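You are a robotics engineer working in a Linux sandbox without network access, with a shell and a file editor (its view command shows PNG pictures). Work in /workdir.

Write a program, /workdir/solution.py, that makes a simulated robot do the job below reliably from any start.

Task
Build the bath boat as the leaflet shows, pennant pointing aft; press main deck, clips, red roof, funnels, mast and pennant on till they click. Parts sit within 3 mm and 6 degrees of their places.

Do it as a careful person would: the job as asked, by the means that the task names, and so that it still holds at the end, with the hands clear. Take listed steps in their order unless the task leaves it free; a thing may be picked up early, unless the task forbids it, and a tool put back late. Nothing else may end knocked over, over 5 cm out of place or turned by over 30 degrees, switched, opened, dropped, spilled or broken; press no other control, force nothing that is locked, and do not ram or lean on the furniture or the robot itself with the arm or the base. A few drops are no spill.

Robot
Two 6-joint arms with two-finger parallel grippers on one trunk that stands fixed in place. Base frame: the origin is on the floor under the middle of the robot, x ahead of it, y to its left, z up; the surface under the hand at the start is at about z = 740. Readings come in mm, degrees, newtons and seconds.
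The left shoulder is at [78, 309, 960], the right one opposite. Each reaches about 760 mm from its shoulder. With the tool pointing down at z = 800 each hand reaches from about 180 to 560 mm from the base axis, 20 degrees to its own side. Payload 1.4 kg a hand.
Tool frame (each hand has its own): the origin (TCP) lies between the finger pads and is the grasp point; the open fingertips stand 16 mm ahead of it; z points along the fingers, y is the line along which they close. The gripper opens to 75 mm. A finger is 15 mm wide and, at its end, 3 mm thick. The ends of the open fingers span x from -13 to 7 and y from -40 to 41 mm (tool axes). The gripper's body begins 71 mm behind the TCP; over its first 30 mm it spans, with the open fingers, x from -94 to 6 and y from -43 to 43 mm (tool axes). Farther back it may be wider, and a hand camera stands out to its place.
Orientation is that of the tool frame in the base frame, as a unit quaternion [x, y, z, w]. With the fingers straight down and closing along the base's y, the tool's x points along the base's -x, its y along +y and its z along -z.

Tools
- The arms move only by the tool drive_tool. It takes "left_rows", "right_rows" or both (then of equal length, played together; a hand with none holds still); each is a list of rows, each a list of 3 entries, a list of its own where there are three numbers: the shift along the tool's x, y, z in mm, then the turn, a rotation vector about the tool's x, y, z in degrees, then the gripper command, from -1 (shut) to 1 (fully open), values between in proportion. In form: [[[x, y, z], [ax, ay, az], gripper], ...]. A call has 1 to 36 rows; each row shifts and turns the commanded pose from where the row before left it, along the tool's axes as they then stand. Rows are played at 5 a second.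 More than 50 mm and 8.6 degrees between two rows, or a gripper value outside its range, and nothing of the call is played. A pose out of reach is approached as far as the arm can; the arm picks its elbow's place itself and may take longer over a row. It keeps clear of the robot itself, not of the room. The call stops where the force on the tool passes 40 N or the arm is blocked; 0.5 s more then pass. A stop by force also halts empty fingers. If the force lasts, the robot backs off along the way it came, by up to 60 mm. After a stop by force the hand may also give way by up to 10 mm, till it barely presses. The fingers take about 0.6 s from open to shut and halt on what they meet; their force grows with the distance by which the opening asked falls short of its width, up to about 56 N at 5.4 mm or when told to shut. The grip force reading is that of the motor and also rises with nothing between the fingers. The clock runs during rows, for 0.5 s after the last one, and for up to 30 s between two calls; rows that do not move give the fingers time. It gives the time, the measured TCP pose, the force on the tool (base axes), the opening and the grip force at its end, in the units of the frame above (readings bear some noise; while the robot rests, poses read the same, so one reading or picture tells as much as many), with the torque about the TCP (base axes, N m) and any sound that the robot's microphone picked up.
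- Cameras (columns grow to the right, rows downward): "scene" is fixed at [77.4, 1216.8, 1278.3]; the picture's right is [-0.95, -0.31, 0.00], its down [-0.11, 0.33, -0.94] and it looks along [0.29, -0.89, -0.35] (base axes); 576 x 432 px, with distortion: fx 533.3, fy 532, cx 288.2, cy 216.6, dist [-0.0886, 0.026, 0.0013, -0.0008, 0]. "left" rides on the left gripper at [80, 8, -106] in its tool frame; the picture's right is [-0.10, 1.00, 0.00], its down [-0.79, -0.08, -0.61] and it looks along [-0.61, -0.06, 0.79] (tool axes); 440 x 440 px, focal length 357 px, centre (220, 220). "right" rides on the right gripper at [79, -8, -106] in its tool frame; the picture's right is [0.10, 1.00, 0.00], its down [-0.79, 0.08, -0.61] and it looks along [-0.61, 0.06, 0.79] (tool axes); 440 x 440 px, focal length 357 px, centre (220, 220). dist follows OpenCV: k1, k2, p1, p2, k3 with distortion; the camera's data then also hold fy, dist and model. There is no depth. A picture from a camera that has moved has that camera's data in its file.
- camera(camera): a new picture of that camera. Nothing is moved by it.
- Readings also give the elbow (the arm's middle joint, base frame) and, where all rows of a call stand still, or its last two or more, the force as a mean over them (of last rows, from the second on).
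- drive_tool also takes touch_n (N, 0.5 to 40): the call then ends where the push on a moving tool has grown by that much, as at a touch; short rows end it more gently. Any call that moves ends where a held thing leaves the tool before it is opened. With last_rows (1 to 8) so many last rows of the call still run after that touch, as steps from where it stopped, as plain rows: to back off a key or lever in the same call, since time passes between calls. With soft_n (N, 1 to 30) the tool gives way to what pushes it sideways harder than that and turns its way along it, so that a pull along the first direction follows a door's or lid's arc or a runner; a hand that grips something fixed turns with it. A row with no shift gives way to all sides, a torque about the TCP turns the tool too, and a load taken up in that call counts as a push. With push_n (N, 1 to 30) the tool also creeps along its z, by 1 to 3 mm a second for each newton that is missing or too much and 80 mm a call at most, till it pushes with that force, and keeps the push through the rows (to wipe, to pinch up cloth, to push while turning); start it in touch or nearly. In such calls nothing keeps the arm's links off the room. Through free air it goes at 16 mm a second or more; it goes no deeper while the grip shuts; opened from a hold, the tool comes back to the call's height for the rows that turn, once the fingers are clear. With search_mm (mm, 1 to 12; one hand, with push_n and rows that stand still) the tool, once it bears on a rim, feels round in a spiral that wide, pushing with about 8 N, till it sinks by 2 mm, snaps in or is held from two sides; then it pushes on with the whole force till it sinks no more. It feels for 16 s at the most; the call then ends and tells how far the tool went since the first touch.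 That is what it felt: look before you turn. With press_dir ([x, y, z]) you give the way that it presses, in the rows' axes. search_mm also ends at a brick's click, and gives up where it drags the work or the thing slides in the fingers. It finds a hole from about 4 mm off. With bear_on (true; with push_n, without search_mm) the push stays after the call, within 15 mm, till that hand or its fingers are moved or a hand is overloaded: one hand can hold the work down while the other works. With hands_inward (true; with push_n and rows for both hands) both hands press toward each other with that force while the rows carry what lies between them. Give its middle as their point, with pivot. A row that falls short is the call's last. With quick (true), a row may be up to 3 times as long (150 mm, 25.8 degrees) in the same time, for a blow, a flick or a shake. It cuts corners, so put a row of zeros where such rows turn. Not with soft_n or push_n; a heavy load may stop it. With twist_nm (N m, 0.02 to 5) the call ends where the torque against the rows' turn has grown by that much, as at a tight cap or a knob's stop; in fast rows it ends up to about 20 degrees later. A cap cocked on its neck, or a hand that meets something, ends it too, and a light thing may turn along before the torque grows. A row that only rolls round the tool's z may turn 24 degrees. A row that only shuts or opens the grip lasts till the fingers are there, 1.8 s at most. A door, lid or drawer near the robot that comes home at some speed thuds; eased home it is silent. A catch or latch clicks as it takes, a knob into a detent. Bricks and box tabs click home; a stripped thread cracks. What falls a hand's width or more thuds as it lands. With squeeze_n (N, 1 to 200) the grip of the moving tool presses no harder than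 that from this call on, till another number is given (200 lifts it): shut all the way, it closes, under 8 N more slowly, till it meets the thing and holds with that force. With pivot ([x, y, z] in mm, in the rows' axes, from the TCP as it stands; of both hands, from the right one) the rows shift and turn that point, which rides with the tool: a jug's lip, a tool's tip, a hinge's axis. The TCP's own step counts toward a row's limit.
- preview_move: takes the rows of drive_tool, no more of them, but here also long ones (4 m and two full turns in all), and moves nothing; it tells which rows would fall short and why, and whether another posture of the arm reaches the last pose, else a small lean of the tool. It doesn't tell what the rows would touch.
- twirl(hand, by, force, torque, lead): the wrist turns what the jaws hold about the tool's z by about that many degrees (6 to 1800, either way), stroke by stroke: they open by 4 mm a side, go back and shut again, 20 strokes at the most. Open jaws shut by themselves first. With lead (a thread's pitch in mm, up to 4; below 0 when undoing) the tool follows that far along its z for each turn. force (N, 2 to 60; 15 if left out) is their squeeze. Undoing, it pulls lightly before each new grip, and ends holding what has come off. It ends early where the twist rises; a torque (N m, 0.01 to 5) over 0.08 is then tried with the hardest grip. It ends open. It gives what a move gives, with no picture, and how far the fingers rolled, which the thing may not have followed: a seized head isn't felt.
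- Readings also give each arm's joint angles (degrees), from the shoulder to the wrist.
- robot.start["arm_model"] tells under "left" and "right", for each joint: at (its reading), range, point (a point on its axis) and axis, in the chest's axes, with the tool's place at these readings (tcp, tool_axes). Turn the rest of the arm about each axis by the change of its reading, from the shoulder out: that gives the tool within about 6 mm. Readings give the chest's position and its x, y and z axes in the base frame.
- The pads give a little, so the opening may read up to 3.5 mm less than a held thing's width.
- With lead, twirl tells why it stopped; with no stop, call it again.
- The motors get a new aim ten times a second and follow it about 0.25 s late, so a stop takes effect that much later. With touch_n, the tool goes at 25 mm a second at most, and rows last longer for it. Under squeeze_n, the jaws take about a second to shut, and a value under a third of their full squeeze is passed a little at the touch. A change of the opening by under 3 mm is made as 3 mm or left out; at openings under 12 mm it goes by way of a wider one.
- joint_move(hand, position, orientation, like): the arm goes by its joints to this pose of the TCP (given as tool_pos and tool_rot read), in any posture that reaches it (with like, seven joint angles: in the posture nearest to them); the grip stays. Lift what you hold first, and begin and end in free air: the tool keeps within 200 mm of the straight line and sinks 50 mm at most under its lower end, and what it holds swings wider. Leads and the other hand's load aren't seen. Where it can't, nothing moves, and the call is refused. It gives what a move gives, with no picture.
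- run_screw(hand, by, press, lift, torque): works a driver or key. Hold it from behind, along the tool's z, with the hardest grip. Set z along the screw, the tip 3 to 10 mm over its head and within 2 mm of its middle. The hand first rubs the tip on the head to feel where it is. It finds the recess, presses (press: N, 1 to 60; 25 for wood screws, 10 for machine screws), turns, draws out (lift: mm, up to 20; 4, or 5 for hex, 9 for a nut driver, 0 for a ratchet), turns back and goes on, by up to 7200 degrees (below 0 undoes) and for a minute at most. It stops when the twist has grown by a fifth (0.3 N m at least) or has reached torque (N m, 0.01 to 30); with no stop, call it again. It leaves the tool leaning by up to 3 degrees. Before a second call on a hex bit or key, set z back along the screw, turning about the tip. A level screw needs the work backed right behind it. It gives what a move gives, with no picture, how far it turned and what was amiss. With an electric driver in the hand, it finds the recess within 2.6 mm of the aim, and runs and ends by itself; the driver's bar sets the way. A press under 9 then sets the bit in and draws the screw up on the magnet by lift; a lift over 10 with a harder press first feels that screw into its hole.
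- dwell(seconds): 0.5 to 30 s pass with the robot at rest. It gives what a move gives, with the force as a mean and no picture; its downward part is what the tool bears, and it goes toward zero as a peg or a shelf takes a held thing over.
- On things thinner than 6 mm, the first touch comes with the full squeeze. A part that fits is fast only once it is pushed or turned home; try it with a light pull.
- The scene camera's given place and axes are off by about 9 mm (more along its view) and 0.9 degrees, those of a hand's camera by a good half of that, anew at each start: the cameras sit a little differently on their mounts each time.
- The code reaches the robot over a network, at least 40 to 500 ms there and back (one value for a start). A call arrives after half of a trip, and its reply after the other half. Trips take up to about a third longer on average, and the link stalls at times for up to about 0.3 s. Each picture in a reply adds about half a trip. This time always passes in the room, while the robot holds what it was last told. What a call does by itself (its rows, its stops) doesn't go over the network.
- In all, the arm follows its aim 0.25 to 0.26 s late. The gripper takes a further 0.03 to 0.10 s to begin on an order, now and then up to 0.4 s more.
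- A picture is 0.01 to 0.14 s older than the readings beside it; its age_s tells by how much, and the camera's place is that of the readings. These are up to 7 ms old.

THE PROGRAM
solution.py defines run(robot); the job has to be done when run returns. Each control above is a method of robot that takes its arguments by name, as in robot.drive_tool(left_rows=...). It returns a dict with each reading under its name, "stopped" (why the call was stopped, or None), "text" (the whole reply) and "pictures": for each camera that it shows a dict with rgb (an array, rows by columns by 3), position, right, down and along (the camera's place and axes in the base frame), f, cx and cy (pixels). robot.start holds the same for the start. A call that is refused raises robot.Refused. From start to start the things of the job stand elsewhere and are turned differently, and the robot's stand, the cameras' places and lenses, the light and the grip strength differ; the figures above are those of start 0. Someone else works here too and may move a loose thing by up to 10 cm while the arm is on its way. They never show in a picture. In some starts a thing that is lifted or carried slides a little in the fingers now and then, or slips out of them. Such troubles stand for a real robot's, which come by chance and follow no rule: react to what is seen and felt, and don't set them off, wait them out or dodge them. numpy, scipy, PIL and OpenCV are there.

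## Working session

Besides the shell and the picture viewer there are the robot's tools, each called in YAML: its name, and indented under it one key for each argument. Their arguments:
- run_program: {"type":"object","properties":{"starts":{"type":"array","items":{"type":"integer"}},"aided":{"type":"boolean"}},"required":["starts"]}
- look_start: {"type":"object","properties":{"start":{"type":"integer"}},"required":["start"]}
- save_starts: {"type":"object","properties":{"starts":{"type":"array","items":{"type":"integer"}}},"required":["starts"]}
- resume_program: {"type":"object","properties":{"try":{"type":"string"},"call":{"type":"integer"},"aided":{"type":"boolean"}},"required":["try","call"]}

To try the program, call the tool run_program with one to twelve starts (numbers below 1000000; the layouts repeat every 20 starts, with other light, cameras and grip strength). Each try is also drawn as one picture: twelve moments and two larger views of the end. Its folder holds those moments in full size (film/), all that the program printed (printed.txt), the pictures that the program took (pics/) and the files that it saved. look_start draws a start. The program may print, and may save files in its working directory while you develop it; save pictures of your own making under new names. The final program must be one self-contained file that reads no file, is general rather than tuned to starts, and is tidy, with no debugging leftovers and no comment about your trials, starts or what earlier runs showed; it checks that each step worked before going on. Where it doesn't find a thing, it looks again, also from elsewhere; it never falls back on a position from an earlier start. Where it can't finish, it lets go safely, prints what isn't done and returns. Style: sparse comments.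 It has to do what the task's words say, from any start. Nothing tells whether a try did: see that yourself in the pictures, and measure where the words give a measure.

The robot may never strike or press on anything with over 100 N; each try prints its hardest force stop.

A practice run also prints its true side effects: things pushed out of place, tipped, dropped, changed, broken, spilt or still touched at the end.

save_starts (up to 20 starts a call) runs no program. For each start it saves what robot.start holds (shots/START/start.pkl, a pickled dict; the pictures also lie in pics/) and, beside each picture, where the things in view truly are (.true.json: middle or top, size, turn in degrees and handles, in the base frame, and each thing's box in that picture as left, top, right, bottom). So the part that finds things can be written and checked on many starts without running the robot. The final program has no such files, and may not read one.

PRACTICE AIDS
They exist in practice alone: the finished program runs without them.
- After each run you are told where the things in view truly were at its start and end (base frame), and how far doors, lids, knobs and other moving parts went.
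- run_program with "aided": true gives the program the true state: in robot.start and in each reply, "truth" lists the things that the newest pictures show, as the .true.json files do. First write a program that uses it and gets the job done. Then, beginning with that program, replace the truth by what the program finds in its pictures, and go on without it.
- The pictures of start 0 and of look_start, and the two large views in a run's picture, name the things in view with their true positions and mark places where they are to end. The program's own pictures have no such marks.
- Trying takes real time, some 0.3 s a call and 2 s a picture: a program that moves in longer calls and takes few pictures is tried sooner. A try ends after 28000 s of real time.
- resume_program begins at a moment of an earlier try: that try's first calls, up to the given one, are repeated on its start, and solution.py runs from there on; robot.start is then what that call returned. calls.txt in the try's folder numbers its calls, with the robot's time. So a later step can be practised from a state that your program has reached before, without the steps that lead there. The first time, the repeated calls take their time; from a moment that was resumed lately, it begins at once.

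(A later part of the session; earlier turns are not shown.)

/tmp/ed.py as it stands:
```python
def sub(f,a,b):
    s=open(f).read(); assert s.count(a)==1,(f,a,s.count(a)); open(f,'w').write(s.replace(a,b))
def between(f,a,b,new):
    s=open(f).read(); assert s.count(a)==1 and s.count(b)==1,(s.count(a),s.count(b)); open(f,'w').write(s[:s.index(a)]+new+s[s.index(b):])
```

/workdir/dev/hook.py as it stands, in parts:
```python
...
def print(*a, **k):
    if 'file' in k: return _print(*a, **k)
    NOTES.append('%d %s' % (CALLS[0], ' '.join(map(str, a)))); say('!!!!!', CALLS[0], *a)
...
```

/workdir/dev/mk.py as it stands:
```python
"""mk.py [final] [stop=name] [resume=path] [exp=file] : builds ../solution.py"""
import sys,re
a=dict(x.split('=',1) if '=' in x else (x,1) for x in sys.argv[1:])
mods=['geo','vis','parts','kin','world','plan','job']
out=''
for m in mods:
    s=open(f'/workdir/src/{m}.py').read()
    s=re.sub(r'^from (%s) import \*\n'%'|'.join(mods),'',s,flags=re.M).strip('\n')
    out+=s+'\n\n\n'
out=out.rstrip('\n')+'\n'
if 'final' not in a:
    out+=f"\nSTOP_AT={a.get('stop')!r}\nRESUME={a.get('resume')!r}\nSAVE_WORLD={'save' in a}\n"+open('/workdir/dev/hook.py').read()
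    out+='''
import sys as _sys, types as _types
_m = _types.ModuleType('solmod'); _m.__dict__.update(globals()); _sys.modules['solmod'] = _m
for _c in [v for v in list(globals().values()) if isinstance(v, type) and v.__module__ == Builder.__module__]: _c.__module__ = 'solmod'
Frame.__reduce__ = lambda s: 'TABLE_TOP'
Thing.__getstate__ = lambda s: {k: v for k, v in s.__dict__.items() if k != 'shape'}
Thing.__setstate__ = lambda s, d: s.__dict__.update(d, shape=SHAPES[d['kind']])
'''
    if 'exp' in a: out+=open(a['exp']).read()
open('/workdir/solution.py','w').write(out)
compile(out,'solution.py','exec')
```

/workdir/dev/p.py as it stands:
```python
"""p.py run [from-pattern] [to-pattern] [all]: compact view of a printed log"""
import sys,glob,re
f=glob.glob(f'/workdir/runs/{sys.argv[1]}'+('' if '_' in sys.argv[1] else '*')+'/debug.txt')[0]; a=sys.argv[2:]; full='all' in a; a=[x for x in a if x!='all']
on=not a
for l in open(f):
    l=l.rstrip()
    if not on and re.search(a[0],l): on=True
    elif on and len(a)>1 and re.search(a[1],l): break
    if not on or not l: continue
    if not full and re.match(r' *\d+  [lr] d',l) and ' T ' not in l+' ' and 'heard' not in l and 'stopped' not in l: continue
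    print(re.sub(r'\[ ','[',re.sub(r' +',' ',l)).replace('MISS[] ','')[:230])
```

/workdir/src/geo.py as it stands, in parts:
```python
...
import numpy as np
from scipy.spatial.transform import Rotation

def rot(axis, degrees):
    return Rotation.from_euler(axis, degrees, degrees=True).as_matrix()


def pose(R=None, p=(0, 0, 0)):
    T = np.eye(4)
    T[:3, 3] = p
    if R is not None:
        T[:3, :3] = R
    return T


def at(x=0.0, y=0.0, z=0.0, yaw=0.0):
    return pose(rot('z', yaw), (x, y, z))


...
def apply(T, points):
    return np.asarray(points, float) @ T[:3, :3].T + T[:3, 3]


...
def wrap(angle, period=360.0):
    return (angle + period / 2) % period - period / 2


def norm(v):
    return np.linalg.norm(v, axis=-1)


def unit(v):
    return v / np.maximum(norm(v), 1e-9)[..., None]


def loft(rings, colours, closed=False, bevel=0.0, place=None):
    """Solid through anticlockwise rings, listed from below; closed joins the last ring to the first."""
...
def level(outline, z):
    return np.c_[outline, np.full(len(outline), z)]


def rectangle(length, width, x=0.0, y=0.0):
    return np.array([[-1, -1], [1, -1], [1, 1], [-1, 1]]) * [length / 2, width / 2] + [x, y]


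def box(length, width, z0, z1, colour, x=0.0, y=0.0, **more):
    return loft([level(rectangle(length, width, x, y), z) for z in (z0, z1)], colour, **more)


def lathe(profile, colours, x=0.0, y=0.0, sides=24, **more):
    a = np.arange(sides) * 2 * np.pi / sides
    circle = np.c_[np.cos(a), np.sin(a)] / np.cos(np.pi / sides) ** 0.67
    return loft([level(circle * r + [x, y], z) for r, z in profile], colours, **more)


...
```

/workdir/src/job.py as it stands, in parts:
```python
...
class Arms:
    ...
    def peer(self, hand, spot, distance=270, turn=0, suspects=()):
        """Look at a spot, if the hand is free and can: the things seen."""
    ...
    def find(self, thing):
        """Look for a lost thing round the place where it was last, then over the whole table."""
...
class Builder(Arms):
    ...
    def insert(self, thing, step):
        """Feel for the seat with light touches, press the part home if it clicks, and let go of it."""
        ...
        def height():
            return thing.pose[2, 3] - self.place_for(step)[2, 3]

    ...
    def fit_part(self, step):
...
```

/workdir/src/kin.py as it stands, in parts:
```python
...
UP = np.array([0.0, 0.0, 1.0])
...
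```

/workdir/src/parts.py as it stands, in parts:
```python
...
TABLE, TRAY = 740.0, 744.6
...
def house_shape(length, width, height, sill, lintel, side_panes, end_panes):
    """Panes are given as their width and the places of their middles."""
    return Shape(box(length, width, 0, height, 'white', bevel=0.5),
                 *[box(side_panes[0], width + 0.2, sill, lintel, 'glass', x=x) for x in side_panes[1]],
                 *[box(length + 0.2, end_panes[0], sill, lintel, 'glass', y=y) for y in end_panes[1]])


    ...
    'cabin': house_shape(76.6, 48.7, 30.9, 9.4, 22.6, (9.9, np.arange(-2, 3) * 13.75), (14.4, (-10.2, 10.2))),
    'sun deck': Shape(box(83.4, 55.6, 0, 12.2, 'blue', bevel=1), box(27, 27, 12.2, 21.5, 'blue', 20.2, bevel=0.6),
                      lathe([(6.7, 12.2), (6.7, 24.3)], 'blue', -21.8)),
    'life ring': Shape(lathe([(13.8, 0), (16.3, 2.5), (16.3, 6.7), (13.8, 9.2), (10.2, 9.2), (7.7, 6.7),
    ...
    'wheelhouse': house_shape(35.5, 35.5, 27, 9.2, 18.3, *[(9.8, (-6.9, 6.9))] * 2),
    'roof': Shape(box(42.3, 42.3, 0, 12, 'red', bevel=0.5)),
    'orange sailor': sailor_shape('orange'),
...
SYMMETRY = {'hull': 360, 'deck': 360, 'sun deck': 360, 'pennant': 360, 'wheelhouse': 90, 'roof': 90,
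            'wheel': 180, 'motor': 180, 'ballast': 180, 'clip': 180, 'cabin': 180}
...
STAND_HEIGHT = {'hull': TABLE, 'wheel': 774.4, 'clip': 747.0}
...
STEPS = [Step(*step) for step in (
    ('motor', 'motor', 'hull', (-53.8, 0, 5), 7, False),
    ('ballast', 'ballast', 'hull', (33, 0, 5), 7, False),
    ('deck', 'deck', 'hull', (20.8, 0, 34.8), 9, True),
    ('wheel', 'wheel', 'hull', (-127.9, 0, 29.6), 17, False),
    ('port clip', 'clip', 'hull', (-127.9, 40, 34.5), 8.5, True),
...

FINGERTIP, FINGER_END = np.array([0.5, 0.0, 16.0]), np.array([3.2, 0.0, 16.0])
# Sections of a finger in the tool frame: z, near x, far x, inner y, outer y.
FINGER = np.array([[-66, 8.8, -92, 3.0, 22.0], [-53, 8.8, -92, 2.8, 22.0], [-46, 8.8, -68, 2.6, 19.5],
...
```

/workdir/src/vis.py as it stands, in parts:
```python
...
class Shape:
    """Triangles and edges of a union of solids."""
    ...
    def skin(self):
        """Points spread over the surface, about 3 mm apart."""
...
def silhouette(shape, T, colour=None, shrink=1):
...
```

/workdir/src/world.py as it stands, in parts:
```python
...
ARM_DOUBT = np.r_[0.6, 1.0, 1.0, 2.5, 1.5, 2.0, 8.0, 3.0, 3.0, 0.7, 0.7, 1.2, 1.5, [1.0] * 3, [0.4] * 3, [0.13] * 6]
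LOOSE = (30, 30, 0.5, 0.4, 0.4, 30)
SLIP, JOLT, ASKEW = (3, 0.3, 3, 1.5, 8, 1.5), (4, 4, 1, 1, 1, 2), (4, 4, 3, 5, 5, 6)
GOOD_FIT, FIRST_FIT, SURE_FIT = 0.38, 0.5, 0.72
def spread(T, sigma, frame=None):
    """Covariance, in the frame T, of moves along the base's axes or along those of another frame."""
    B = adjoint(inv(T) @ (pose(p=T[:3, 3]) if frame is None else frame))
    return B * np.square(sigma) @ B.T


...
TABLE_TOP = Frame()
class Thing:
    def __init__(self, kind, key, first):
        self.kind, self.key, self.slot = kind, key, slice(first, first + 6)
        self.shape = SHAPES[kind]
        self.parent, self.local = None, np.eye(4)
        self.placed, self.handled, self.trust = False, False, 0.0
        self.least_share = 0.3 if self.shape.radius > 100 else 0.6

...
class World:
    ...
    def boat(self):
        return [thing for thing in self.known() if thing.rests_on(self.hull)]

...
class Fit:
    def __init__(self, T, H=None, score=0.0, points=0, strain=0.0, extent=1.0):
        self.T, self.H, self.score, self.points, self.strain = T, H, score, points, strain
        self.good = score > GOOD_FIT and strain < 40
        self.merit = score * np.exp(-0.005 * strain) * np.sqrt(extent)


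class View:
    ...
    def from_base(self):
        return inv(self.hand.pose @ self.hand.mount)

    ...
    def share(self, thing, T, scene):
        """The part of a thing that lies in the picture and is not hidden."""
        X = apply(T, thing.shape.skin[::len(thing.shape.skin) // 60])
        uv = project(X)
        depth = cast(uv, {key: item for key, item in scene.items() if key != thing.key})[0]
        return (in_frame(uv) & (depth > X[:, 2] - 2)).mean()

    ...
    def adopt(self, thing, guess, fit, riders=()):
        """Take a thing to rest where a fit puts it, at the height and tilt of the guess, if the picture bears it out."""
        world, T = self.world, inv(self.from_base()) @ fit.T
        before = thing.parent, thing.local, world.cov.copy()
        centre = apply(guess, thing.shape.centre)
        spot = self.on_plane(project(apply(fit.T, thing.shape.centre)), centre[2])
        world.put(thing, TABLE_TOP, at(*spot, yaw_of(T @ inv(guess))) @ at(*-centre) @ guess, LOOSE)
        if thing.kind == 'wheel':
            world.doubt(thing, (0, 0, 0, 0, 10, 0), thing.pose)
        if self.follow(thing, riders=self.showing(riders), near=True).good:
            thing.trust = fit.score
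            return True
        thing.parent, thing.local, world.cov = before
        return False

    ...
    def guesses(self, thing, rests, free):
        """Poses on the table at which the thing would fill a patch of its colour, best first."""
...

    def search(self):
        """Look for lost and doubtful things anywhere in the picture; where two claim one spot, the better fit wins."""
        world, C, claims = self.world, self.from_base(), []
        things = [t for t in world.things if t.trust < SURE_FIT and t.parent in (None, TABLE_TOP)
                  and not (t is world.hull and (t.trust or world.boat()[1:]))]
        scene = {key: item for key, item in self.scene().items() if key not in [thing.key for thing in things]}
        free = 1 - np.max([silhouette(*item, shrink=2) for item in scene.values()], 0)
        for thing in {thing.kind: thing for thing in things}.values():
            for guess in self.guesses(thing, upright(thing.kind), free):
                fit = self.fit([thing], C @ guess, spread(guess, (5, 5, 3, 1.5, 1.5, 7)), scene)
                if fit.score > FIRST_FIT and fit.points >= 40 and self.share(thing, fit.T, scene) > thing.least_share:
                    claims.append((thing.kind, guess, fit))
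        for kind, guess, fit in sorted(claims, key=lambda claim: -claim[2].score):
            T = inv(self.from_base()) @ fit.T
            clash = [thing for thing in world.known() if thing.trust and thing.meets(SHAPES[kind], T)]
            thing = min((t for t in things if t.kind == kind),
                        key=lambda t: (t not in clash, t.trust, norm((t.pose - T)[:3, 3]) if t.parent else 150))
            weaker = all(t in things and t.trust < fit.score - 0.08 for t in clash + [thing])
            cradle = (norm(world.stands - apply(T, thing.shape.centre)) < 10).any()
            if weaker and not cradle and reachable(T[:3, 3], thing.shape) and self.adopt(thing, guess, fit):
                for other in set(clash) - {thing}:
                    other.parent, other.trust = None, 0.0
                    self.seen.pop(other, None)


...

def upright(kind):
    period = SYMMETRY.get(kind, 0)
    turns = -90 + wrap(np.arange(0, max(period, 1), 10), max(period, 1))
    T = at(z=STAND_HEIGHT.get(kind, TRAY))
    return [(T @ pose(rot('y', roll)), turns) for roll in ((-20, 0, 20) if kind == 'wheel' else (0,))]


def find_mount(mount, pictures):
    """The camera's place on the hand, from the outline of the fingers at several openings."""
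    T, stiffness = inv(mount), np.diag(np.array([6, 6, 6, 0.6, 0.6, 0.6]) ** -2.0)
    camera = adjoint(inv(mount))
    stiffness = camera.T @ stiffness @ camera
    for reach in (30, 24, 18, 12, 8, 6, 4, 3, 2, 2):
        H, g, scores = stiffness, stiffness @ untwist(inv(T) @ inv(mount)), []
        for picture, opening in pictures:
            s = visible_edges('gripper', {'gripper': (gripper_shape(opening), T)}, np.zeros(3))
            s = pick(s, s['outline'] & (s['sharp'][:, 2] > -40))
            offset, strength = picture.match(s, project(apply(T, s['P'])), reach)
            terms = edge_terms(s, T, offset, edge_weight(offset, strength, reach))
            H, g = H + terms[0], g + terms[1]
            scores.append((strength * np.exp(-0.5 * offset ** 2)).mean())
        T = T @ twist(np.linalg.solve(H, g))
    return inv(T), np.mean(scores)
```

```bash
cd /workdir; cat src/vis.py
```

```text
from geo import *

# Hue and its tolerance in degrees, then the ranges of saturation and of value.
PALETTE = {
    'red': (5, 6, 0.68, 1.0, 0.1, 1.0),
    'orange': (27, 6, 0.76, 1.0, 0.25, 1.0),
    'brown': (26, 7, 0.62, 0.78, 0.12, 0.58),
    'skin': (29, 7, 0.5, 0.76, 0.25, 1.0),
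    'tan': (47, 14, 0.3, 0.68, 0.42, 1.0),
    'yellow': (47, 8, 0.7, 1.0, 0.2, 1.0),
    'green': (131, 14, 0.47, 0.8, 0.12, 1.0),
    'blue': (213, 11, 0.6, 1.0, 0.12, 1.0),
    'glass': (198, 22, 0.3, 0.9, 0.1, 0.7),
    'pink': (338, 12, 0.48, 0.78, 0.2, 1.0),
    'white': (0, 180, 0.0, 0.25, 0.48, 1.0),
    'steel': (0, 180, 0.0, 0.22, 0.3, 1.0),
    'black': (0, 180, 0.0, 0.4, 0.0, 0.3),
    'finger': (0, 180, 0.0, 1.0, 0.0, 0.34),
    'tray': (130, 16, 0.24, 0.4, 0.25, 1.0),
}
COLOURS = list(PALETTE)
FOCAL, MIDDLE, SIDE = 356.8, 219.5, 440
GAMMA, DARK = 1.5, 0.12


class Shape:
    """Triangles and edges of a union of solids."""

    def __init__(self, *solids):
        points, tris, edges = [], [], []
        for V, faces, bevel in solids:
            base, sides = sum(map(len, points)), {}
            points.append(V)
            for face, colour in faces:
                normal = unit(np.cross(V[face], np.roll(V[face], -1, 0)).sum(0))
                tris += [(base + np.array([face[0], a, b]), normal, COLOURS.index(colour))
                         for a, b in zip(face[1:], face[2:])]
                for a, b in zip(face, face[1:] + face[:1]):
                    sides[a, b] = normal, colour
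            edges += [(base + a, base + b, *sides[a, b], *sides[b, a], bevel) for a, b in sides if a < b]
        self.V = np.vstack(points)
        self.tris, self.normals, self.colours = map(np.array, zip(*tris))
        self.a, self.b, self.n1, c1, self.n2, c2, self.bevel = map(np.array, zip(*edges))
        self.crease = ((self.n1 * self.n2).sum(1) < 0.82) | (c1 != c2)
        self.centre = (self.V.min(0) + self.V.max(0)) / 2
        self.radius = norm(self.V - self.centre).max()

    @cached_property
    def skin(self):
        """Points spread over the surface, about 3 mm apart."""
        points = []
        for a, b, c in self.V[self.tris]:
            n = int(max(norm(b - a), norm(c - a)) / 2) + 2
            u, v = np.meshgrid(np.linspace(0, 1, n), np.linspace(0, 1, n))
            points.append(a + np.c_[u[u + v < 1.001], v[u + v < 1.001]] @ [b - a, c - a])
        points = np.vstack([self.V] + points)
        return points[np.unique(np.round(points / 2.5), axis=0, return_index=True)[1]]


def project(X):
    return X[..., :2] / np.maximum(X[..., 2:], 1.0) * FOCAL + MIDDLE


def rays(uv):
    return np.concatenate([(uv - MIDDLE) / FOCAL, np.ones_like(uv[..., :1])], -1)


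def in_frame(uv, border=4):
    return ((uv >= border) & (uv <= SIDE - 1 - border)).all(-1)


def cast(uv, scene):
    """Depth, normal, colour and owner of the nearest surface at each pixel; scene maps names to (shape, pose)."""
    D = rays(uv)
    depth, normal = np.full(len(D), 1e5), np.zeros((len(D), 3))
    colour, owner = np.full(len(D), -1), np.full(len(D), '', object)
    for name, (shape, T) in scene.items():
        V = apply(T, shape.V)
        q = project(V)
        near = np.flatnonzero((uv >= q.min(0)).all(1) & (uv <= q.max(0)).all(1) & (depth > V[:, 2].min()))
        if not len(near):
            continue
        N = shape.normals @ T[:3, :3].T
        d = (N * V[shape.tris[:, 0]]).sum(1)
        front = np.flatnonzero(d < 0)
        P = V[shape.tris[front]]
        W, ray = np.cross(P, np.roll(P, -1, 1)).astype(np.float32), D[near].astype(np.float32)
        i, j = np.nonzero((ray @ W[:, 0].T <= 0) & (ray @ W[:, 1].T <= 0) & (ray @ W[:, 2].T <= 0))
        i, j = near[i], front[j]
        z = d[j] / np.minimum((D[i] * N[j]).sum(1), -1e-9)
        order = np.argsort(-z)
        order = order[z[order] < depth[i[order]]]
        i, j = i[order], j[order]
        depth[i], normal[i], colour[i], owner[i] = z[order], N[j], shape.colours[j], name
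    return depth, normal, colour, owner


def edge_points(shape, T, step):
    """Points on the outline and the creases: in the part's frame, with their normals in the picture."""
    eye = inv(T)[:3, 3]
    A, B = shape.V[shape.a], shape.V[shape.b]
    ray = unit(eye - (A + B) / 2)
    f1, f2 = (shape.n1 * ray).sum(1), (shape.n2 * ray).sum(1)
    rim = (f1 > 0) != (f2 > 0)
    a, b = apply(T, A), apply(T, B)
    use = (rim | (shape.crease & (np.minimum(f1, f2) > 0.1))) & (np.minimum(a[:, 2], b[:, 2]) > 15)
    length = np.minimum(norm(project(a) - project(b)), 900) * use
    count = np.diff(np.r_[0, np.round(np.cumsum(length) / step)]).astype(int)
    e = np.repeat(np.arange(len(A)), count)
    t = (np.arange(len(e)) - np.repeat(np.cumsum(count) - count, count) + 0.5) / count[e]
    P = A[e] + t[:, None] * (B - A)[e]
    mid = unit(shape.n1 + shape.n2)[e]
    side = unit(np.cross((B - A)[e], eye - P))
    side *= np.sign((side * mid).sum(1) + 1e-9)[:, None]
    half = np.maximum((mid * shape.n1[e]).sum(1), 0.5)[:, None]
    rounded = P + shape.bevel[e, None] * (np.where(rim[e, None], side, mid) - mid / half)
    return {'P': rounded, 'sharp': P, 'n': unit((side @ T[:3, :3].T)[:, :2]), 'e': e, 't': t}


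def pick(table, rows):
    return {key: value[rows] for key, value in table.items()}


def visible_edges(name, scene, up, step=3.0, gap=1.8):
    """The edge points of one thing that show, with what is expected on their two sides."""
    shape, T = scene[name]
    s = edge_points(shape, T, step)
    s = pick(s, in_frame(project(apply(T, s['P']))))
    X = apply(T, s['sharp'])
    uv = project(X)
    hits = cast(np.vstack([uv, uv - gap * s['n'], uv + gap * s['n']]), scene)
    depth, normal, colour, owner = (h.reshape(3, len(X), *h.shape[1:]) for h in hits)
    ahead = X[:, 2] - depth
    facing = np.abs((normal[0] * unit(X)).sum(1))
    shows = ahead[0] * np.maximum(facing, 0.25) < 0.7
    shows &= ~((owner[1:] != name) & (ahead[1:] > 4)).any(0) & (owner[1:] == name).any(0)
    flat = (colour[1] == colour[2]) & ((normal[1] * normal[2]).sum(1) > 0.9)
    shows &= ~(flat & (depth[2] - depth[1] < 3))
    s.update(inner=colour[1], outer=colour[2], rise=(normal[2] - normal[1]) @ up - flat,
             outline=(owner[1] == name) & (owner[2] != name))
    return pick(s, shows)


def hsv(image):
    """Hue, value, and a saturation that is freed of the camera's tone curve."""
    top, low = image.max(2), image.min(2)
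    return cv2.cvtColor(image, cv2.COLOR_RGB2HSV)[..., 0], 1 - (low + 0.02) * (1.2 - top) / (1.2 - low) / (top + 0.02), top


def warmth_of(rgb):
    """Log ratios of red to blue on the pale green trays: their median tells the colour cast."""
    image = cv2.GaussianBlur(rgb.astype(np.float32) / 255, (0, 0), 1.5)[::4, ::4].copy()
    h, s, v = hsv(image)
    tray = image[(abs(h - 125) < 45) & (abs(s - 0.32) < 0.13) & (abs(v - 0.6) < 0.28)]
    return np.log(tray[:, 0] / tray[:, 2]) + 0.04


def brightness(colours):
    """What a step in colour is measured against; highlights count less, as the camera flattens them."""
    return (norm(colours) + DARK) * np.clip(2.4 - 2 * np.abs(colours.mean(-1)) ** (1 / GAMMA), 0.45, 1)


class Picture:
    def __init__(self, rgb, warmth=0.0):
        image = rgb.astype(np.float32) / 255
        self.image = image ** GAMMA
        image = cv2.GaussianBlur(image, (0, 0), 0.7)
        gains = np.exp(np.float32([-0.5, 0, 0.5]) * np.float32(warmth) * (1 - image.min(2, keepdims=True) ** 10))
        balanced = np.minimum(image * gains, 1)
        h, s, v = hsv(np.where(image > 0.97, balanced.max(2, keepdims=True), balanced))

        def within(x, low, high, soft):
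            return np.exp(-0.5 * (np.maximum(np.maximum(low - x, x - high), 0) / soft) ** 2)

        tint = np.array([within(wrap(h - hue), -span, span, 4) * within(s, s0, s1, 0.045)
                         for hue, span, s0, s1, _, _ in PALETTE.values()])
        glare = within(v, 0.55, 1, 0.06) * np.array([within(wrap(h - hue), -span - 6, span, 4) * (s < s1) * (s0 > 0.45)
                                                     for hue, span, s0, s1, _, _ in PALETTE.values()])
        tint[[COLOURS.index('white'), COLOURS.index('steel')]] *= 1 - 0.8 * tint[-1] * (v > 0.25)
        self.like = tint * [within(v, v0, v1, 0.06) for *_, v0, v1 in PALETTE.values()]
        shaded = tint * [within(v, v0 / 2, v1, 0.06) for *_, v0, v1 in PALETTE.values()]
        self.maybe = np.maximum(np.max([self.like, 0.8 * shaded, 0.45 * glare], 0), 0.7 * within(v, 0, 0.14, 0.05))
        for shiny, least in ('steel', 0.6), ('black', 0.6 * within(s, 0, 0.2, 0.045)):
            self.maybe[COLOURS.index(shiny)] = np.maximum(self.maybe[COLOURS.index(shiny)], least)
        soft = cv2.GaussianBlur(self.image, (0, 0), 1.3)
        gx, gy = (cv2.Sobel(soft, cv2.CV_32F, *d) / 4 / brightness(soft)[..., None] for d in ((1, 0), (0, 1)))
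        self.tensor = np.stack([(gx * gx).sum(2), 2 * (gx * gy).sum(2), (gy * gy).sum(2)], -1)

    def sides(self, s, inside, outside):
        """How well the colours at these places suit the two sides of each edge."""
        def suits(uv, own, other):
            x, y = np.moveaxis(np.clip(np.round(uv), 0, SIDE - 1).astype(int), -1, 0)
            return np.where(own < 0, 1 - 0.7 * self.like[other, y, x], self.maybe[own, y, x])

        inner, outer = s['inner'][:, None], s['outer'][:, None]
        return (0.2 + 0.8 * suits(inside, inner, outer)) * (0.2 + 0.8 * suits(outside, outer, inner))

    def match(self, s, uv, reach):
        """Offset to the most fitting edge along each normal, and how good that edge is."""
        k = np.arange(-reach - 2, reach + 2.01, 0.5)
        line = uv[:, None] + k[:, None] * s['n'][:, None]
        across = (s['n'][:, ::-1] * [1, -1])[:, None]
        profile = sum(cv2.remap(self.image, (line + o * across).astype(np.float32), None, cv2.INTER_CUBIC,
                                borderMode=cv2.BORDER_REPLICATE) for o in (-1, 0, 1)) / 3
        change = profile[:, 5:-3] - profile[:, 3:-5]
        slope = norm(change)
        contrast = slope / brightness(profile[:, 4:-4])
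        shaded = (s['inner'] == s['outer']) & (np.abs(s['rise']) > 0.5)
        wrong_way = shaded[:, None] & (change.sum(2) * s['rise'][:, None] < 0)
        good = np.minimum(contrast / 0.1, np.sqrt(contrast / 0.1)) * self.sides(s, line[:, :-8], line[:, 8:])
        good *= np.where(wrong_way, 0.3, 1.0)
        k = k[4:-4]
        peak = (slope[:, 1:-1] >= slope[:, :-2]) & (slope[:, 1:-1] > slope[:, 2:])
        score = peak * (good * np.exp(-0.5 * (k / (0.7 * reach)) ** 2))[:, 1:-1]
        i, j = np.arange(len(uv)), score.argmax(1) + 1
        left, top, right = slope[i, j - 1], slope[i, j], slope[i, j + 1]
        fine = np.clip(0.5 * (left - right) / np.minimum(left - 2 * top + right, -1e-6), -1, 1)
        return k[j] + 0.5 * fine, np.minimum(good[i, j], 1.0) * peak[i, j - 1]

    def agreement(self, s, uv):
        """How well the edges lie over real ones, for many layouts uv[point, layout] at once."""
        x, y = np.moveaxis(np.clip(np.round(uv), 0, SIDE - 1).astype(int), -1, 0)
        nx, ny = s['n'].T
        edge = np.einsum('ijk,ik->ij', self.tensor[y, x], np.c_[nx * nx, nx * ny, ny * ny].astype(np.float32))
        step = 2.5 * s['n'][:, None]
        return (np.minimum(np.sqrt(np.abs(edge)) / 0.12, 1) * self.sides(s, uv - step, uv + step)).mean(0)


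def edge_terms(s, T, offset, weight, is_round=False):
    """Normal equations for a small move of a thing in its own frame, allowing for a common bias of its edges."""
    X = apply(T, s['P'])
    G = np.c_[s['n'], -(s['n'] * X[:, :2]).sum(1) / X[:, 2]] * FOCAL / X[:, 2:] @ T[:3, :3]
    J = np.c_[G, np.radians(np.cross(s['P'], G)) * [1, 1, not is_round], s['n'], s['outline']]
    H, g = J.T @ (J * weight[:, None]), J.T @ (weight * offset)
    K = H[:6, 6:] @ np.linalg.inv(H[6:, 6:] + np.diag([40, 40, 12]))
    H, g = H[:6, :6] - K @ H[6:, :6], g[:6] - K @ g[6:]
    limit = np.linalg.inv(np.eye(6) + H * np.repeat([0.1, 0.07], 3) ** 2)
    return limit @ H, limit @ g


def edge_weight(offset, strength, reach):
    scale = 0.35 * reach
    return 0.3 * (strength / (1 + (offset / scale) ** 2) / scale) ** 2


def silhouette(shape, T, colour=None, shrink=1):
    V = apply(T, shape.V)[shape.tris]
    front = ((shape.normals @ T[:3, :3].T * V[:, 0]).sum(1) < 0) & (V[..., 2].min(1) > 10)
    if colour is not None:
        front &= shape.colours == colour
    mask = np.zeros((SIDE // shrink, SIDE // shrink), np.uint8)
    for corners in np.round(((project(V[front]) + 0.5) / shrink - 0.5) * 8).astype(np.int32):
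        cv2.fillConvexPoly(mask, corners, 1, shift=3)
    return mask
```

```bash
cd /workdir; cp -r src dev/src_ctx7; cat > dev/exp_slip.py <<'E'

def experiment(b):
    step = STEPS[6]
    try:
        b.fit_part(step)
    except Mishap as m:
        print(m)
    cabin = [t for t in b.world.things if t.kind == 'cabin'][0]
    b.find(cabin)
    h = b.world.hands['left']
    for d, turn in (270, 0), (200, 30), (200, -30):
        b.peer(h, cabin.centre, d, turn)
E
python3 dev/mk.py resume=/workdir/runs/034_start49/ck_252.pkl exp=dev/exp_slip.py
```

```text
(no output)
```

resume_program:
  try: "034_start49"
  call: 252

```text
start 49: the program ran to its end; ended at 325 s after 23 calls; force stops 0; side effects: none; picture: runs/035_start49/film.png
truly, at the start (base frame, mm): boat hull middle [555.0, 66.0, 762.0], turned -87.0 degrees; clockwork motor middle [423.0, 365.0, 757.0], turned -90.0 degrees; paddle wheel middle [450.0, 272.0, 775.0], turned -90.0 degrees; saloon cabin middle [500.0, 450.0, 760.0], turned -90.0 degrees; sun deck middle [645.0, -170.0, 757.0], turned -90.0 degrees; wheelhouse middle [645.0, -265.0, 758.0], turned -90.0 degrees; life ring middle [570.0, -340.0, 749.0], turned -90.0 degrees; funnel crown middle [495.0, -150.0, 752.0], turned -90.0 degrees; funnel crown middle [495.0, -210.0, 752.0], turned -90.0 degrees; blue sailor middle [423.0, -330.0, 767.0], turned -90.0 degrees; green sailor middle [423.0, -160.0, 767.0], turned -90.0 degrees; orange sailor middle [423.0, -245.0, 767.0], turned -90.0 degrees; boat deck middle [627.0, 363.0, 755.0], turned -90.0 degrees; axle clip middle [530.0, 385.0, 756.0], turned -90.0 degrees; axle clip middle [530.0, 325.0, 756.0], turned -90.0 degrees; wheelhouse roof middle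 [645.0, -340.0, 751.0], turned -90.0 degrees
truly, at the end (base frame, mm): boat hull middle [365.0, 47.0, 762.0], turned -89.0 degrees; paddle wheel middle [362.0, 174.0, 770.0], turned -89.0 degrees; saloon cabin middle [524.0, 419.0, 760.0], turned -91.0 degrees; sun deck middle [645.0, -170.0, 757.0], turned -90.0 degrees; wheelhouse middle [645.0, -265.0, 758.0], turned -90.0 degrees; life ring middle [570.0, -340.0, 749.0], turned -90.0 degrees; funnel crown middle [495.0, -150.0, 752.0], turned -90.0 degrees; funnel crown middle [495.0, -210.0, 752.0], turned -90.0 degrees; blue sailor middle [423.0, -330.0, 767.0], turned -90.0 degrees; green sailor middle [423.0, -160.0, 767.0], turned -90.0 degrees; orange sailor middle [423.0, -245.0, 767.0], turned -90.0 degrees; boat deck middle [365.0, 26.0, 785.0], turned -89.0 degrees; axle clip middle [402.0, 175.0, 784.0], turned -88.0 degrees; axle clip middle [322.0, 174.0, 784.0], turned -89.0 degrees; wheelhouse roof middle [645.0, -340.0, 751.0], turned -90.0 degrees; funnel middle [570.0, -150.0, 778.0], turned -90.0 degrees
266 stop stopped in row 4 (left hand): the held thing left the tool; the comman
266 the cabin slipped out of the fingers
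269 moved ['cabin 7[15.7 56.4 -0.1]']
named 7 calls 275 looks 7 real 25 cpu 4
```

```bash
cd /workdir; python3 dev/p.py 035_start49 260 268 all | cut -c1-160; cat > dev/exp_slip.py <<'E'

def experiment(b):
    step = STEPS[6]
    call = b.call
    b.call = lambda c, **k: call(c, **k, **({'squeeze_n': 12} if c == 'drive_tool' else {}))
    try:
        b.fit_part(step)
    except Mishap as m:
        print(m)
    cabin = [t for t in b.world.things if t.kind == 'cabin'][0]
    b.find(cabin)
    print(cabin.pose[:3, 3])
E
python3 dev/mk.py resume=/workdir/runs/034_start49/ck_252.pkl exp=dev/exp_slip.py
```

```text
 260 l d[-2.5 -2.1 -1.7] e[-0.9 -1.4 -2.4] F[6 1 -2] o63.2
 261 l d[0.5 -0.1 2.2] e[0.2 -0.9 0.3] F[-2 0 -1] o63.2
 262 l d[0. 0.5 0.2] e[0. -0.4 -0.1] F[1 1 -1] o63.2
 263 l d[0.2 0.1 1.3] e F[1 0 1] o48.0
 264 l d[-2. 0.3 27.9] e[-2. 0.3 -2.1] F[4 1 -2] o48.0
 265 LOOK#2 l cabin:91 0.3s
 266 l d[10.3 -86.8 36.9] e[144.2 313.3 -18.3] F[-2 0 -1] o0.0 stopped:stopped in row 4 (left hand): the held thing left the tool; the commanded pose is now the
!!!!! 266 the cabin slipped out of the fingers
 267 l d[-4.2 1.5 24.9] e[-0.3 1.4 -0.2] F[3 0 0] o0.0
```

resume_program:
  try: "034_start49"
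  call: 252

```text
start 49: the program ran to its end; ended at 294 s after 0 calls; force stops 0; side effects: bb deck is still touched; picture: runs/036_start49/film.png
truly, at the start (base frame, mm): boat hull middle [555.0, 66.0, 762.0], turned -87.0 degrees; clockwork motor middle [423.0, 365.0, 757.0], turned -90.0 degrees; paddle wheel middle [450.0, 272.0, 775.0], turned -90.0 degrees; saloon cabin middle [500.0, 450.0, 760.0], turned -90.0 degrees; sun deck middle [645.0, -170.0, 757.0], turned -90.0 degrees; wheelhouse middle [645.0, -265.0, 758.0], turned -90.0 degrees; life ring middle [570.0, -340.0, 749.0], turned -90.0 degrees; funnel crown middle [495.0, -150.0, 752.0], turned -90.0 degrees; funnel crown middle [495.0, -210.0, 752.0], turned -90.0 degrees; blue sailor middle [423.0, -330.0, 767.0], turned -90.0 degrees; green sailor middle [423.0, -160.0, 767.0], turned -90.0 degrees; orange sailor middle [423.0, -245.0, 767.0], turned -90.0 degrees; boat deck middle [627.0, 363.0, 755.0], turned -90.0 degrees; axle clip middle [530.0, 385.0, 756.0], turned -90.0 degrees; axle clip middle [530.0, 325.0, 756.0], turned -90.0 degrees; wheelhouse roof middle [645.0, -340.0, 751.0], turned -90.0 degrees
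truly, at the end (base frame, mm): boat hull middle [365.0, 47.0, 762.0], turned -89.0 degrees; paddle wheel middle [362.0, 174.0, 770.0], turned -89.0 degrees; saloon cabin middle [500.0, 450.0, 760.0], turned -90.0 degrees; sun deck middle [645.0, -170.0, 757.0], turned -90.0 degrees; wheelhouse middle [645.0, -265.0, 758.0], turned -90.0 degrees; life ring middle [570.0, -340.0, 749.0], turned -90.0 degrees; funnel crown middle [495.0, -150.0, 752.0], turned -90.0 degrees; funnel crown middle [495.0, -210.0, 752.0], turned -90.0 degrees; blue sailor middle [423.0, -330.0, 767.0], turned -90.0 degrees; green sailor middle [423.0, -160.0, 767.0], turned -90.0 degrees; orange sailor middle [423.0, -245.0, 767.0], turned -90.0 degrees; boat deck middle [365.0, 26.0, 785.0], turned -89.0 degrees; axle clip middle [402.0, 175.0, 784.0], turned -88.0 degrees; axle clip middle [322.0, 174.0, 784.0], turned -89.0 degrees; wheelhouse roof middle [645.0, -340.0, 751.0], turned -90.0 degrees; funnel middle [570.0, -150.0, 778.0], turned -90.0 degrees
252  line 1797, in run
    experiment(b) if 'experiment' in globals() else b.assemble()
    ~~~~~~~~~~^^^
  File "solution.py", line 1819, in experiment
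    b.fit_part(step)
    ~~~~~~~~~~^^^^^^
  File "solution.py", line 1776, in fit_part
    pickle.dump({k: v for k, v in self.__dict__.items() if k != 'robot' and k != 'reply'} | {'reply': {k: v for k, v in self.reply.items() if k != 'pictures'}}, open('ck_%d.pkl' % CALLS[0], 'wb'))
    ~~~~~~~~~~~^^^^^^^^^^^^^^^^^^^^^^^^^^^^^^^^^^^^^^^^^^^^^^^^^^^^^^^^^^^^^^^^^^^^^^^^^^^^^^^^^^^^^^^^^^^^^^^^^^^^^^^^^^^^^^^^^^^^^^^^^^^^^^^^^^^^^^^^^^^^^^^^^^^^^^^^^^^^^^^^^^^^^^^^^^^^^^^^^^^^^
AttributeError: Can't get local object 'experiment.<locals>.<lambda>'

named 7 calls 252 looks 0 real 0 cpu 0
```

```bash
cd /workdir
python3 - <<'E'
import sys; sys.path.insert(0,'/workdir/dev')
from ed import *
sub('geo',"from scipy.spatial.transform","from scipy.spatial import ConvexHull\nfrom scipy.spatial.transform")
sub('geo','''def lathe(''','''def hood(length, width, height, wall, depth, colour, **more):
    """A box with a recess in its underside."""
    inner, outer = rectangle(length - 2 * wall, width - 2 * wall), rectangle(length, width)
    return loft([level(inner, depth), level(inner, 0), level(outer, 0), level(outer, height)], colour, **more)


def lathe(''')
sub('vis','''        return points[np.unique(np.round(points / 2.5), axis=0, return_index=True)[1]]
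''','''        return points[np.unique(np.round(points / 2.5), axis=0, return_index=True)[1]]

    @cached_property
    def facets(self):
        """Normals of the convex hull, each divided by its facet's distance from the centre of mass."""
        planes = ConvexHull(self.V).equations
        return planes[:, :3] / -(planes @ np.r_[self.skin.mean(0), 1])[:, None]

    def falls_on(self, down):
        """The side on which the shape comes to rest when it is let go with a direction downward."""
        for _ in range(4):
            down = self.facets[(self.facets @ down).argmax()]
        return unit(down)

    def laid(self, R, spot):
        """The pose, turned by R, with the middle over a spot and the lowest point at its height."""
        return pose(R, spot - np.r_[R[:2] @ self.centre, (self.V @ R[2]).min()])
''')
sub('parts','''    return Shape(box(length, width, 0, height, 'white', bevel=0.5),
                 *[box(side_panes[0], width + 0.2, sill, lintel, 'glass', x=x) for x in side_panes[1]],
                 *[box(length + 0.2, end_panes[0], sill, lintel, 'glass', y=y) for y in end_panes[1]])''','''    return Shape(hood(length, width, height, 3.3, height - 3.3, 'white', bevel=0.5),
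                 *[box(side_panes[0], 1, sill, lintel, 'glass', x, s * (width / 2 - 0.4))
                   for x in side_panes[1] for s in (1, -1)],
                 *[box(1, end_panes[0], sill, lintel, 'glass', s * (length / 2 - 0.4), y)
                   for y in end_panes[1] for s in (1, -1)])''')
sub('parts',"Shape(box(83.4, 55.6, 0, 12.2, 'blue', bevel=1), box(27, 27, 12.2, 21.5, 'blue', 20.2, bevel=0.6),\n                      lathe([(6.7, 12.2), (6.7, 24.3)], 'blue', -21.8)),","Shape(hood(83.4, 55.6, 12.2, 3, 6.2, 'blue', bevel=1),\n                      box(27, 27, 12.2, 21.5, 'blue', 20.2, bevel=0.6), lathe([(6.7, 12.2), (6.7, 24.3)], 'blue', -21.8)),")
sub('parts',"Shape(box(42.3, 42.3, 0, 12, 'red', bevel=0.5))","Shape(hood(42.3, 42.3, 12, 3, 6.2, 'red', bevel=0.5))")
sub('parts','''
FINGERTIP, FINGER_END''','''
# Ways to hold a part that has tumbled: the middle of the grip, its width, and the part's axis along which it closes.
TURNING_GRIPS = {
    'motor': [((0, 0, 11), 47.6, 0), ((0, 0, 11), 35.6, 1)],
    'ballast': [((0, 0, 10), 61.4, 0), ((0, 0, 10), 30.1, 1)],
    'clip': [((0, 0, 12), 25.4, 0), ((0, 0, 12), 11.9, 1)],
    'cabin': [((0, 0, 15), 48.7, 1), *[((x, y, 15.4), 30.9, 2) for x in (28, -28) for y in (14, -14)]],
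    'sun deck': [((20, 0, 17), 26.6, 0), *[((x, 0, 6), 55.3, 1) for x in (0, 25, -25)]],
    'life ring': [((0, 0, 4.6), 32.6, 1)],
    'wheelhouse': [((0, 0, 13), 35.5, axis) for axis in (0, 1)],
    'roof': [((0, 0, 6), 42.3, axis) for axis in (0, 1)],
    'mast': [((0, 0, 40), 11.6, 1)],
    'funnel': [((0, 0, 32), 20, 1)],
    'crown': [((0, 0, 6.7), 24.8, 1)],
    **{colour + ' sailor': [((0, 0, 14), 22, 1)] for colour in ('orange', 'green', 'blue')},
}

FINGERTIP, FINGER_END''')

sub('world',"LOOSE = (30, 30, 0.5, 0.4, 0.4, 30)","LOOSE, FALLEN = (30, 30, 0.5, 0.4, 0.4, 30), (30, 30, 3, 4, 4, 30)")
sub('world',"self.placed, self.handled, self.trust = False, False, 0.0","self.placed, self.handled, self.fallen, self.trust = False, False, False, 0.0")
sub('world',"""        self.merit = score * np.exp(-0.005 * strain) * np.sqrt(extent)
""","""        self.merit = score * np.exp(-0.005 * strain) * np.sqrt(extent)
        self.evidence = points * (score - 0.45)
""")
sub('world',"@ at(*-centre) @ guess, LOOSE)","@ at(*-centre) @ guess,\n                  FALLEN if thing.fallen else LOOSE)")
between('world',"    def search(self):","        for kind, guess, fit in sorted(claims",'''    def sightings(self, thing, scene, free):
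        """Guesses at a thing that the picture bears out, with their fits.

        Where it might lie on one side or another, the side that accounts for most edges is taken."""
        C, sigma, found = self.from_base(), (5, 5, 3, 4, 4, 7) if thing.fallen else (5, 5, 3, 1.5, 1.5, 7), []
        for side, rests in enumerate(ways_to_lie(thing)):
            for guess in self.guesses(thing, rests, free):
                fit = self.fit([thing], C @ guess, spread(guess, sigma), scene)
                if fit.score > FIRST_FIT and fit.points >= 40 and self.share(thing, fit.T, scene) > thing.least_share:
                    found.append((side, fit.evidence * (0.9 if side else 1), apply(fit.T, thing.shape.centre), guess, fit))
        return [(guess, fit) for side, evidence, spot, guess, fit in found
                if not any(a != side and b > evidence and norm(c - spot) < thing.shape.radius for a, b, c, *_ in found)]

    def search(self):
        """Look for lost and doubtful things anywhere in the picture; where two claim one spot, the better fit wins."""
        world = self.world
        things = [t for t in world.things if t.trust < SURE_FIT and t.parent in (None, TABLE_TOP)
                  and not (t is world.hull and (t.trust or world.boat()[1:]))]
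        scene = {key: item for key, item in self.scene().items() if key not in [thing.key for thing in things]}
        free = 1 - np.max([silhouette(*item, shrink=2) for item in scene.values()], 0)
        kinds = {thing.kind: thing for thing in sorted(things, key=lambda thing: thing.fallen)}
        claims = [(kind, *sighting) for kind, thing in kinds.items() for sighting in self.sightings(thing, scene, free)]
''')
between('world',"def upright(kind):","def find_mount",'''def ways_to_lie(thing):
    """For each side that may be down, the foot first: poses, each with the turns about the vertical to try it at."""
    kind, shape, period = thing.kind, thing.shape, SYMMETRY.get(thing.kind, 1)
    turns = -90 + wrap(np.arange(0, period, 10), period)
    floor = (TABLE + TRAY) / 2
    T = at(z=floor - shape.V[:, 2].min() if thing.fallen else STAND_HEIGHT.get(kind, TRAY))
    ways = [[(T @ pose(rot('y', roll)), turns) for roll in ((-20, 0, 20) if kind == 'wheel' else (0,))]]
    if thing.fallen and kind not in ('hull', 'wheel'):
        sides = [shape.falls_on(side) for side in [UP] + [rot('z', a)[:, 0] for a in range(0, period, 90)]]
        for down in np.unique(np.round(np.array(sides) * [1, kind in SYMMETRY, 1], 2), axis=0):
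            R = Rotation.align_vectors([-UP], [down])[0].as_matrix()
            ways += [[(shape.laid(R, floor * UP), np.arange(0, 360, 10))]] * bool(down[2] > -0.9)
    return ways


''')
E
grep -n "def between" -A12 dev/ed.py; grep -n "upright(" -r dev/*.py src/*.py | head; sed -n '/def search/,/^def reachable/p' src/world.py | tail -22
```

```text
4:def between(f,a,b,new):
5-    f=_p(f); s=open(f).read(); assert s.count(a)==1 and s.count(b)==1,(s.count(a),s.count(b)); open(f,'w').write(s[:s.index(a)]+new+s[s.index(b):])
dev/t6.py:12:    for g in v.guesses(t,upright(kind),free):
        """Look for lost and doubtful things anywhere in the picture; where two claim one spot, the better fit wins."""
        world = self.world
        things = [t for t in world.things if t.trust < SURE_FIT and t.parent in (None, TABLE_TOP)
                  and not (t is world.hull and (t.trust or world.boat()[1:]))]
        scene = {key: item for key, item in self.scene().items() if key not in [thing.key for thing in things]}
        free = 1 - np.max([silhouette(*item, shrink=2) for item in scene.values()], 0)
        kinds = {thing.kind: thing for thing in sorted(things, key=lambda thing: thing.fallen)}
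        claims = [(kind, *sighting) for kind, thing in kinds.items() for sighting in self.sightings(thing, scene, free)]
        for kind, guess, fit in sorted(claims, key=lambda claim: -claim[2].score):
            T = inv(self.from_base()) @ fit.T
            clash = [thing for thing in world.known() if thing.trust and thing.meets(SHAPES[kind], T)]
            thing = min((t for t in things if t.kind == kind),
                        key=lambda t: (t not in clash, t.trust, norm((t.pose - T)[:3, 3]) if t.parent else 150))
            weaker = all(t in things and t.trust < fit.score - 0.08 for t in clash + [thing])
            cradle = (norm(world.stands - apply(T, thing.shape.centre)) < 10).any()
            if weaker and not cradle and reachable(T[:3, 3], thing.shape) and self.adopt(thing, guess, fit):
                for other in set(clash) - {thing}:
                    other.parent, other.trust = None, 0.0
                    self.seen.pop(other, None)


def reachable(spot, shape):
```

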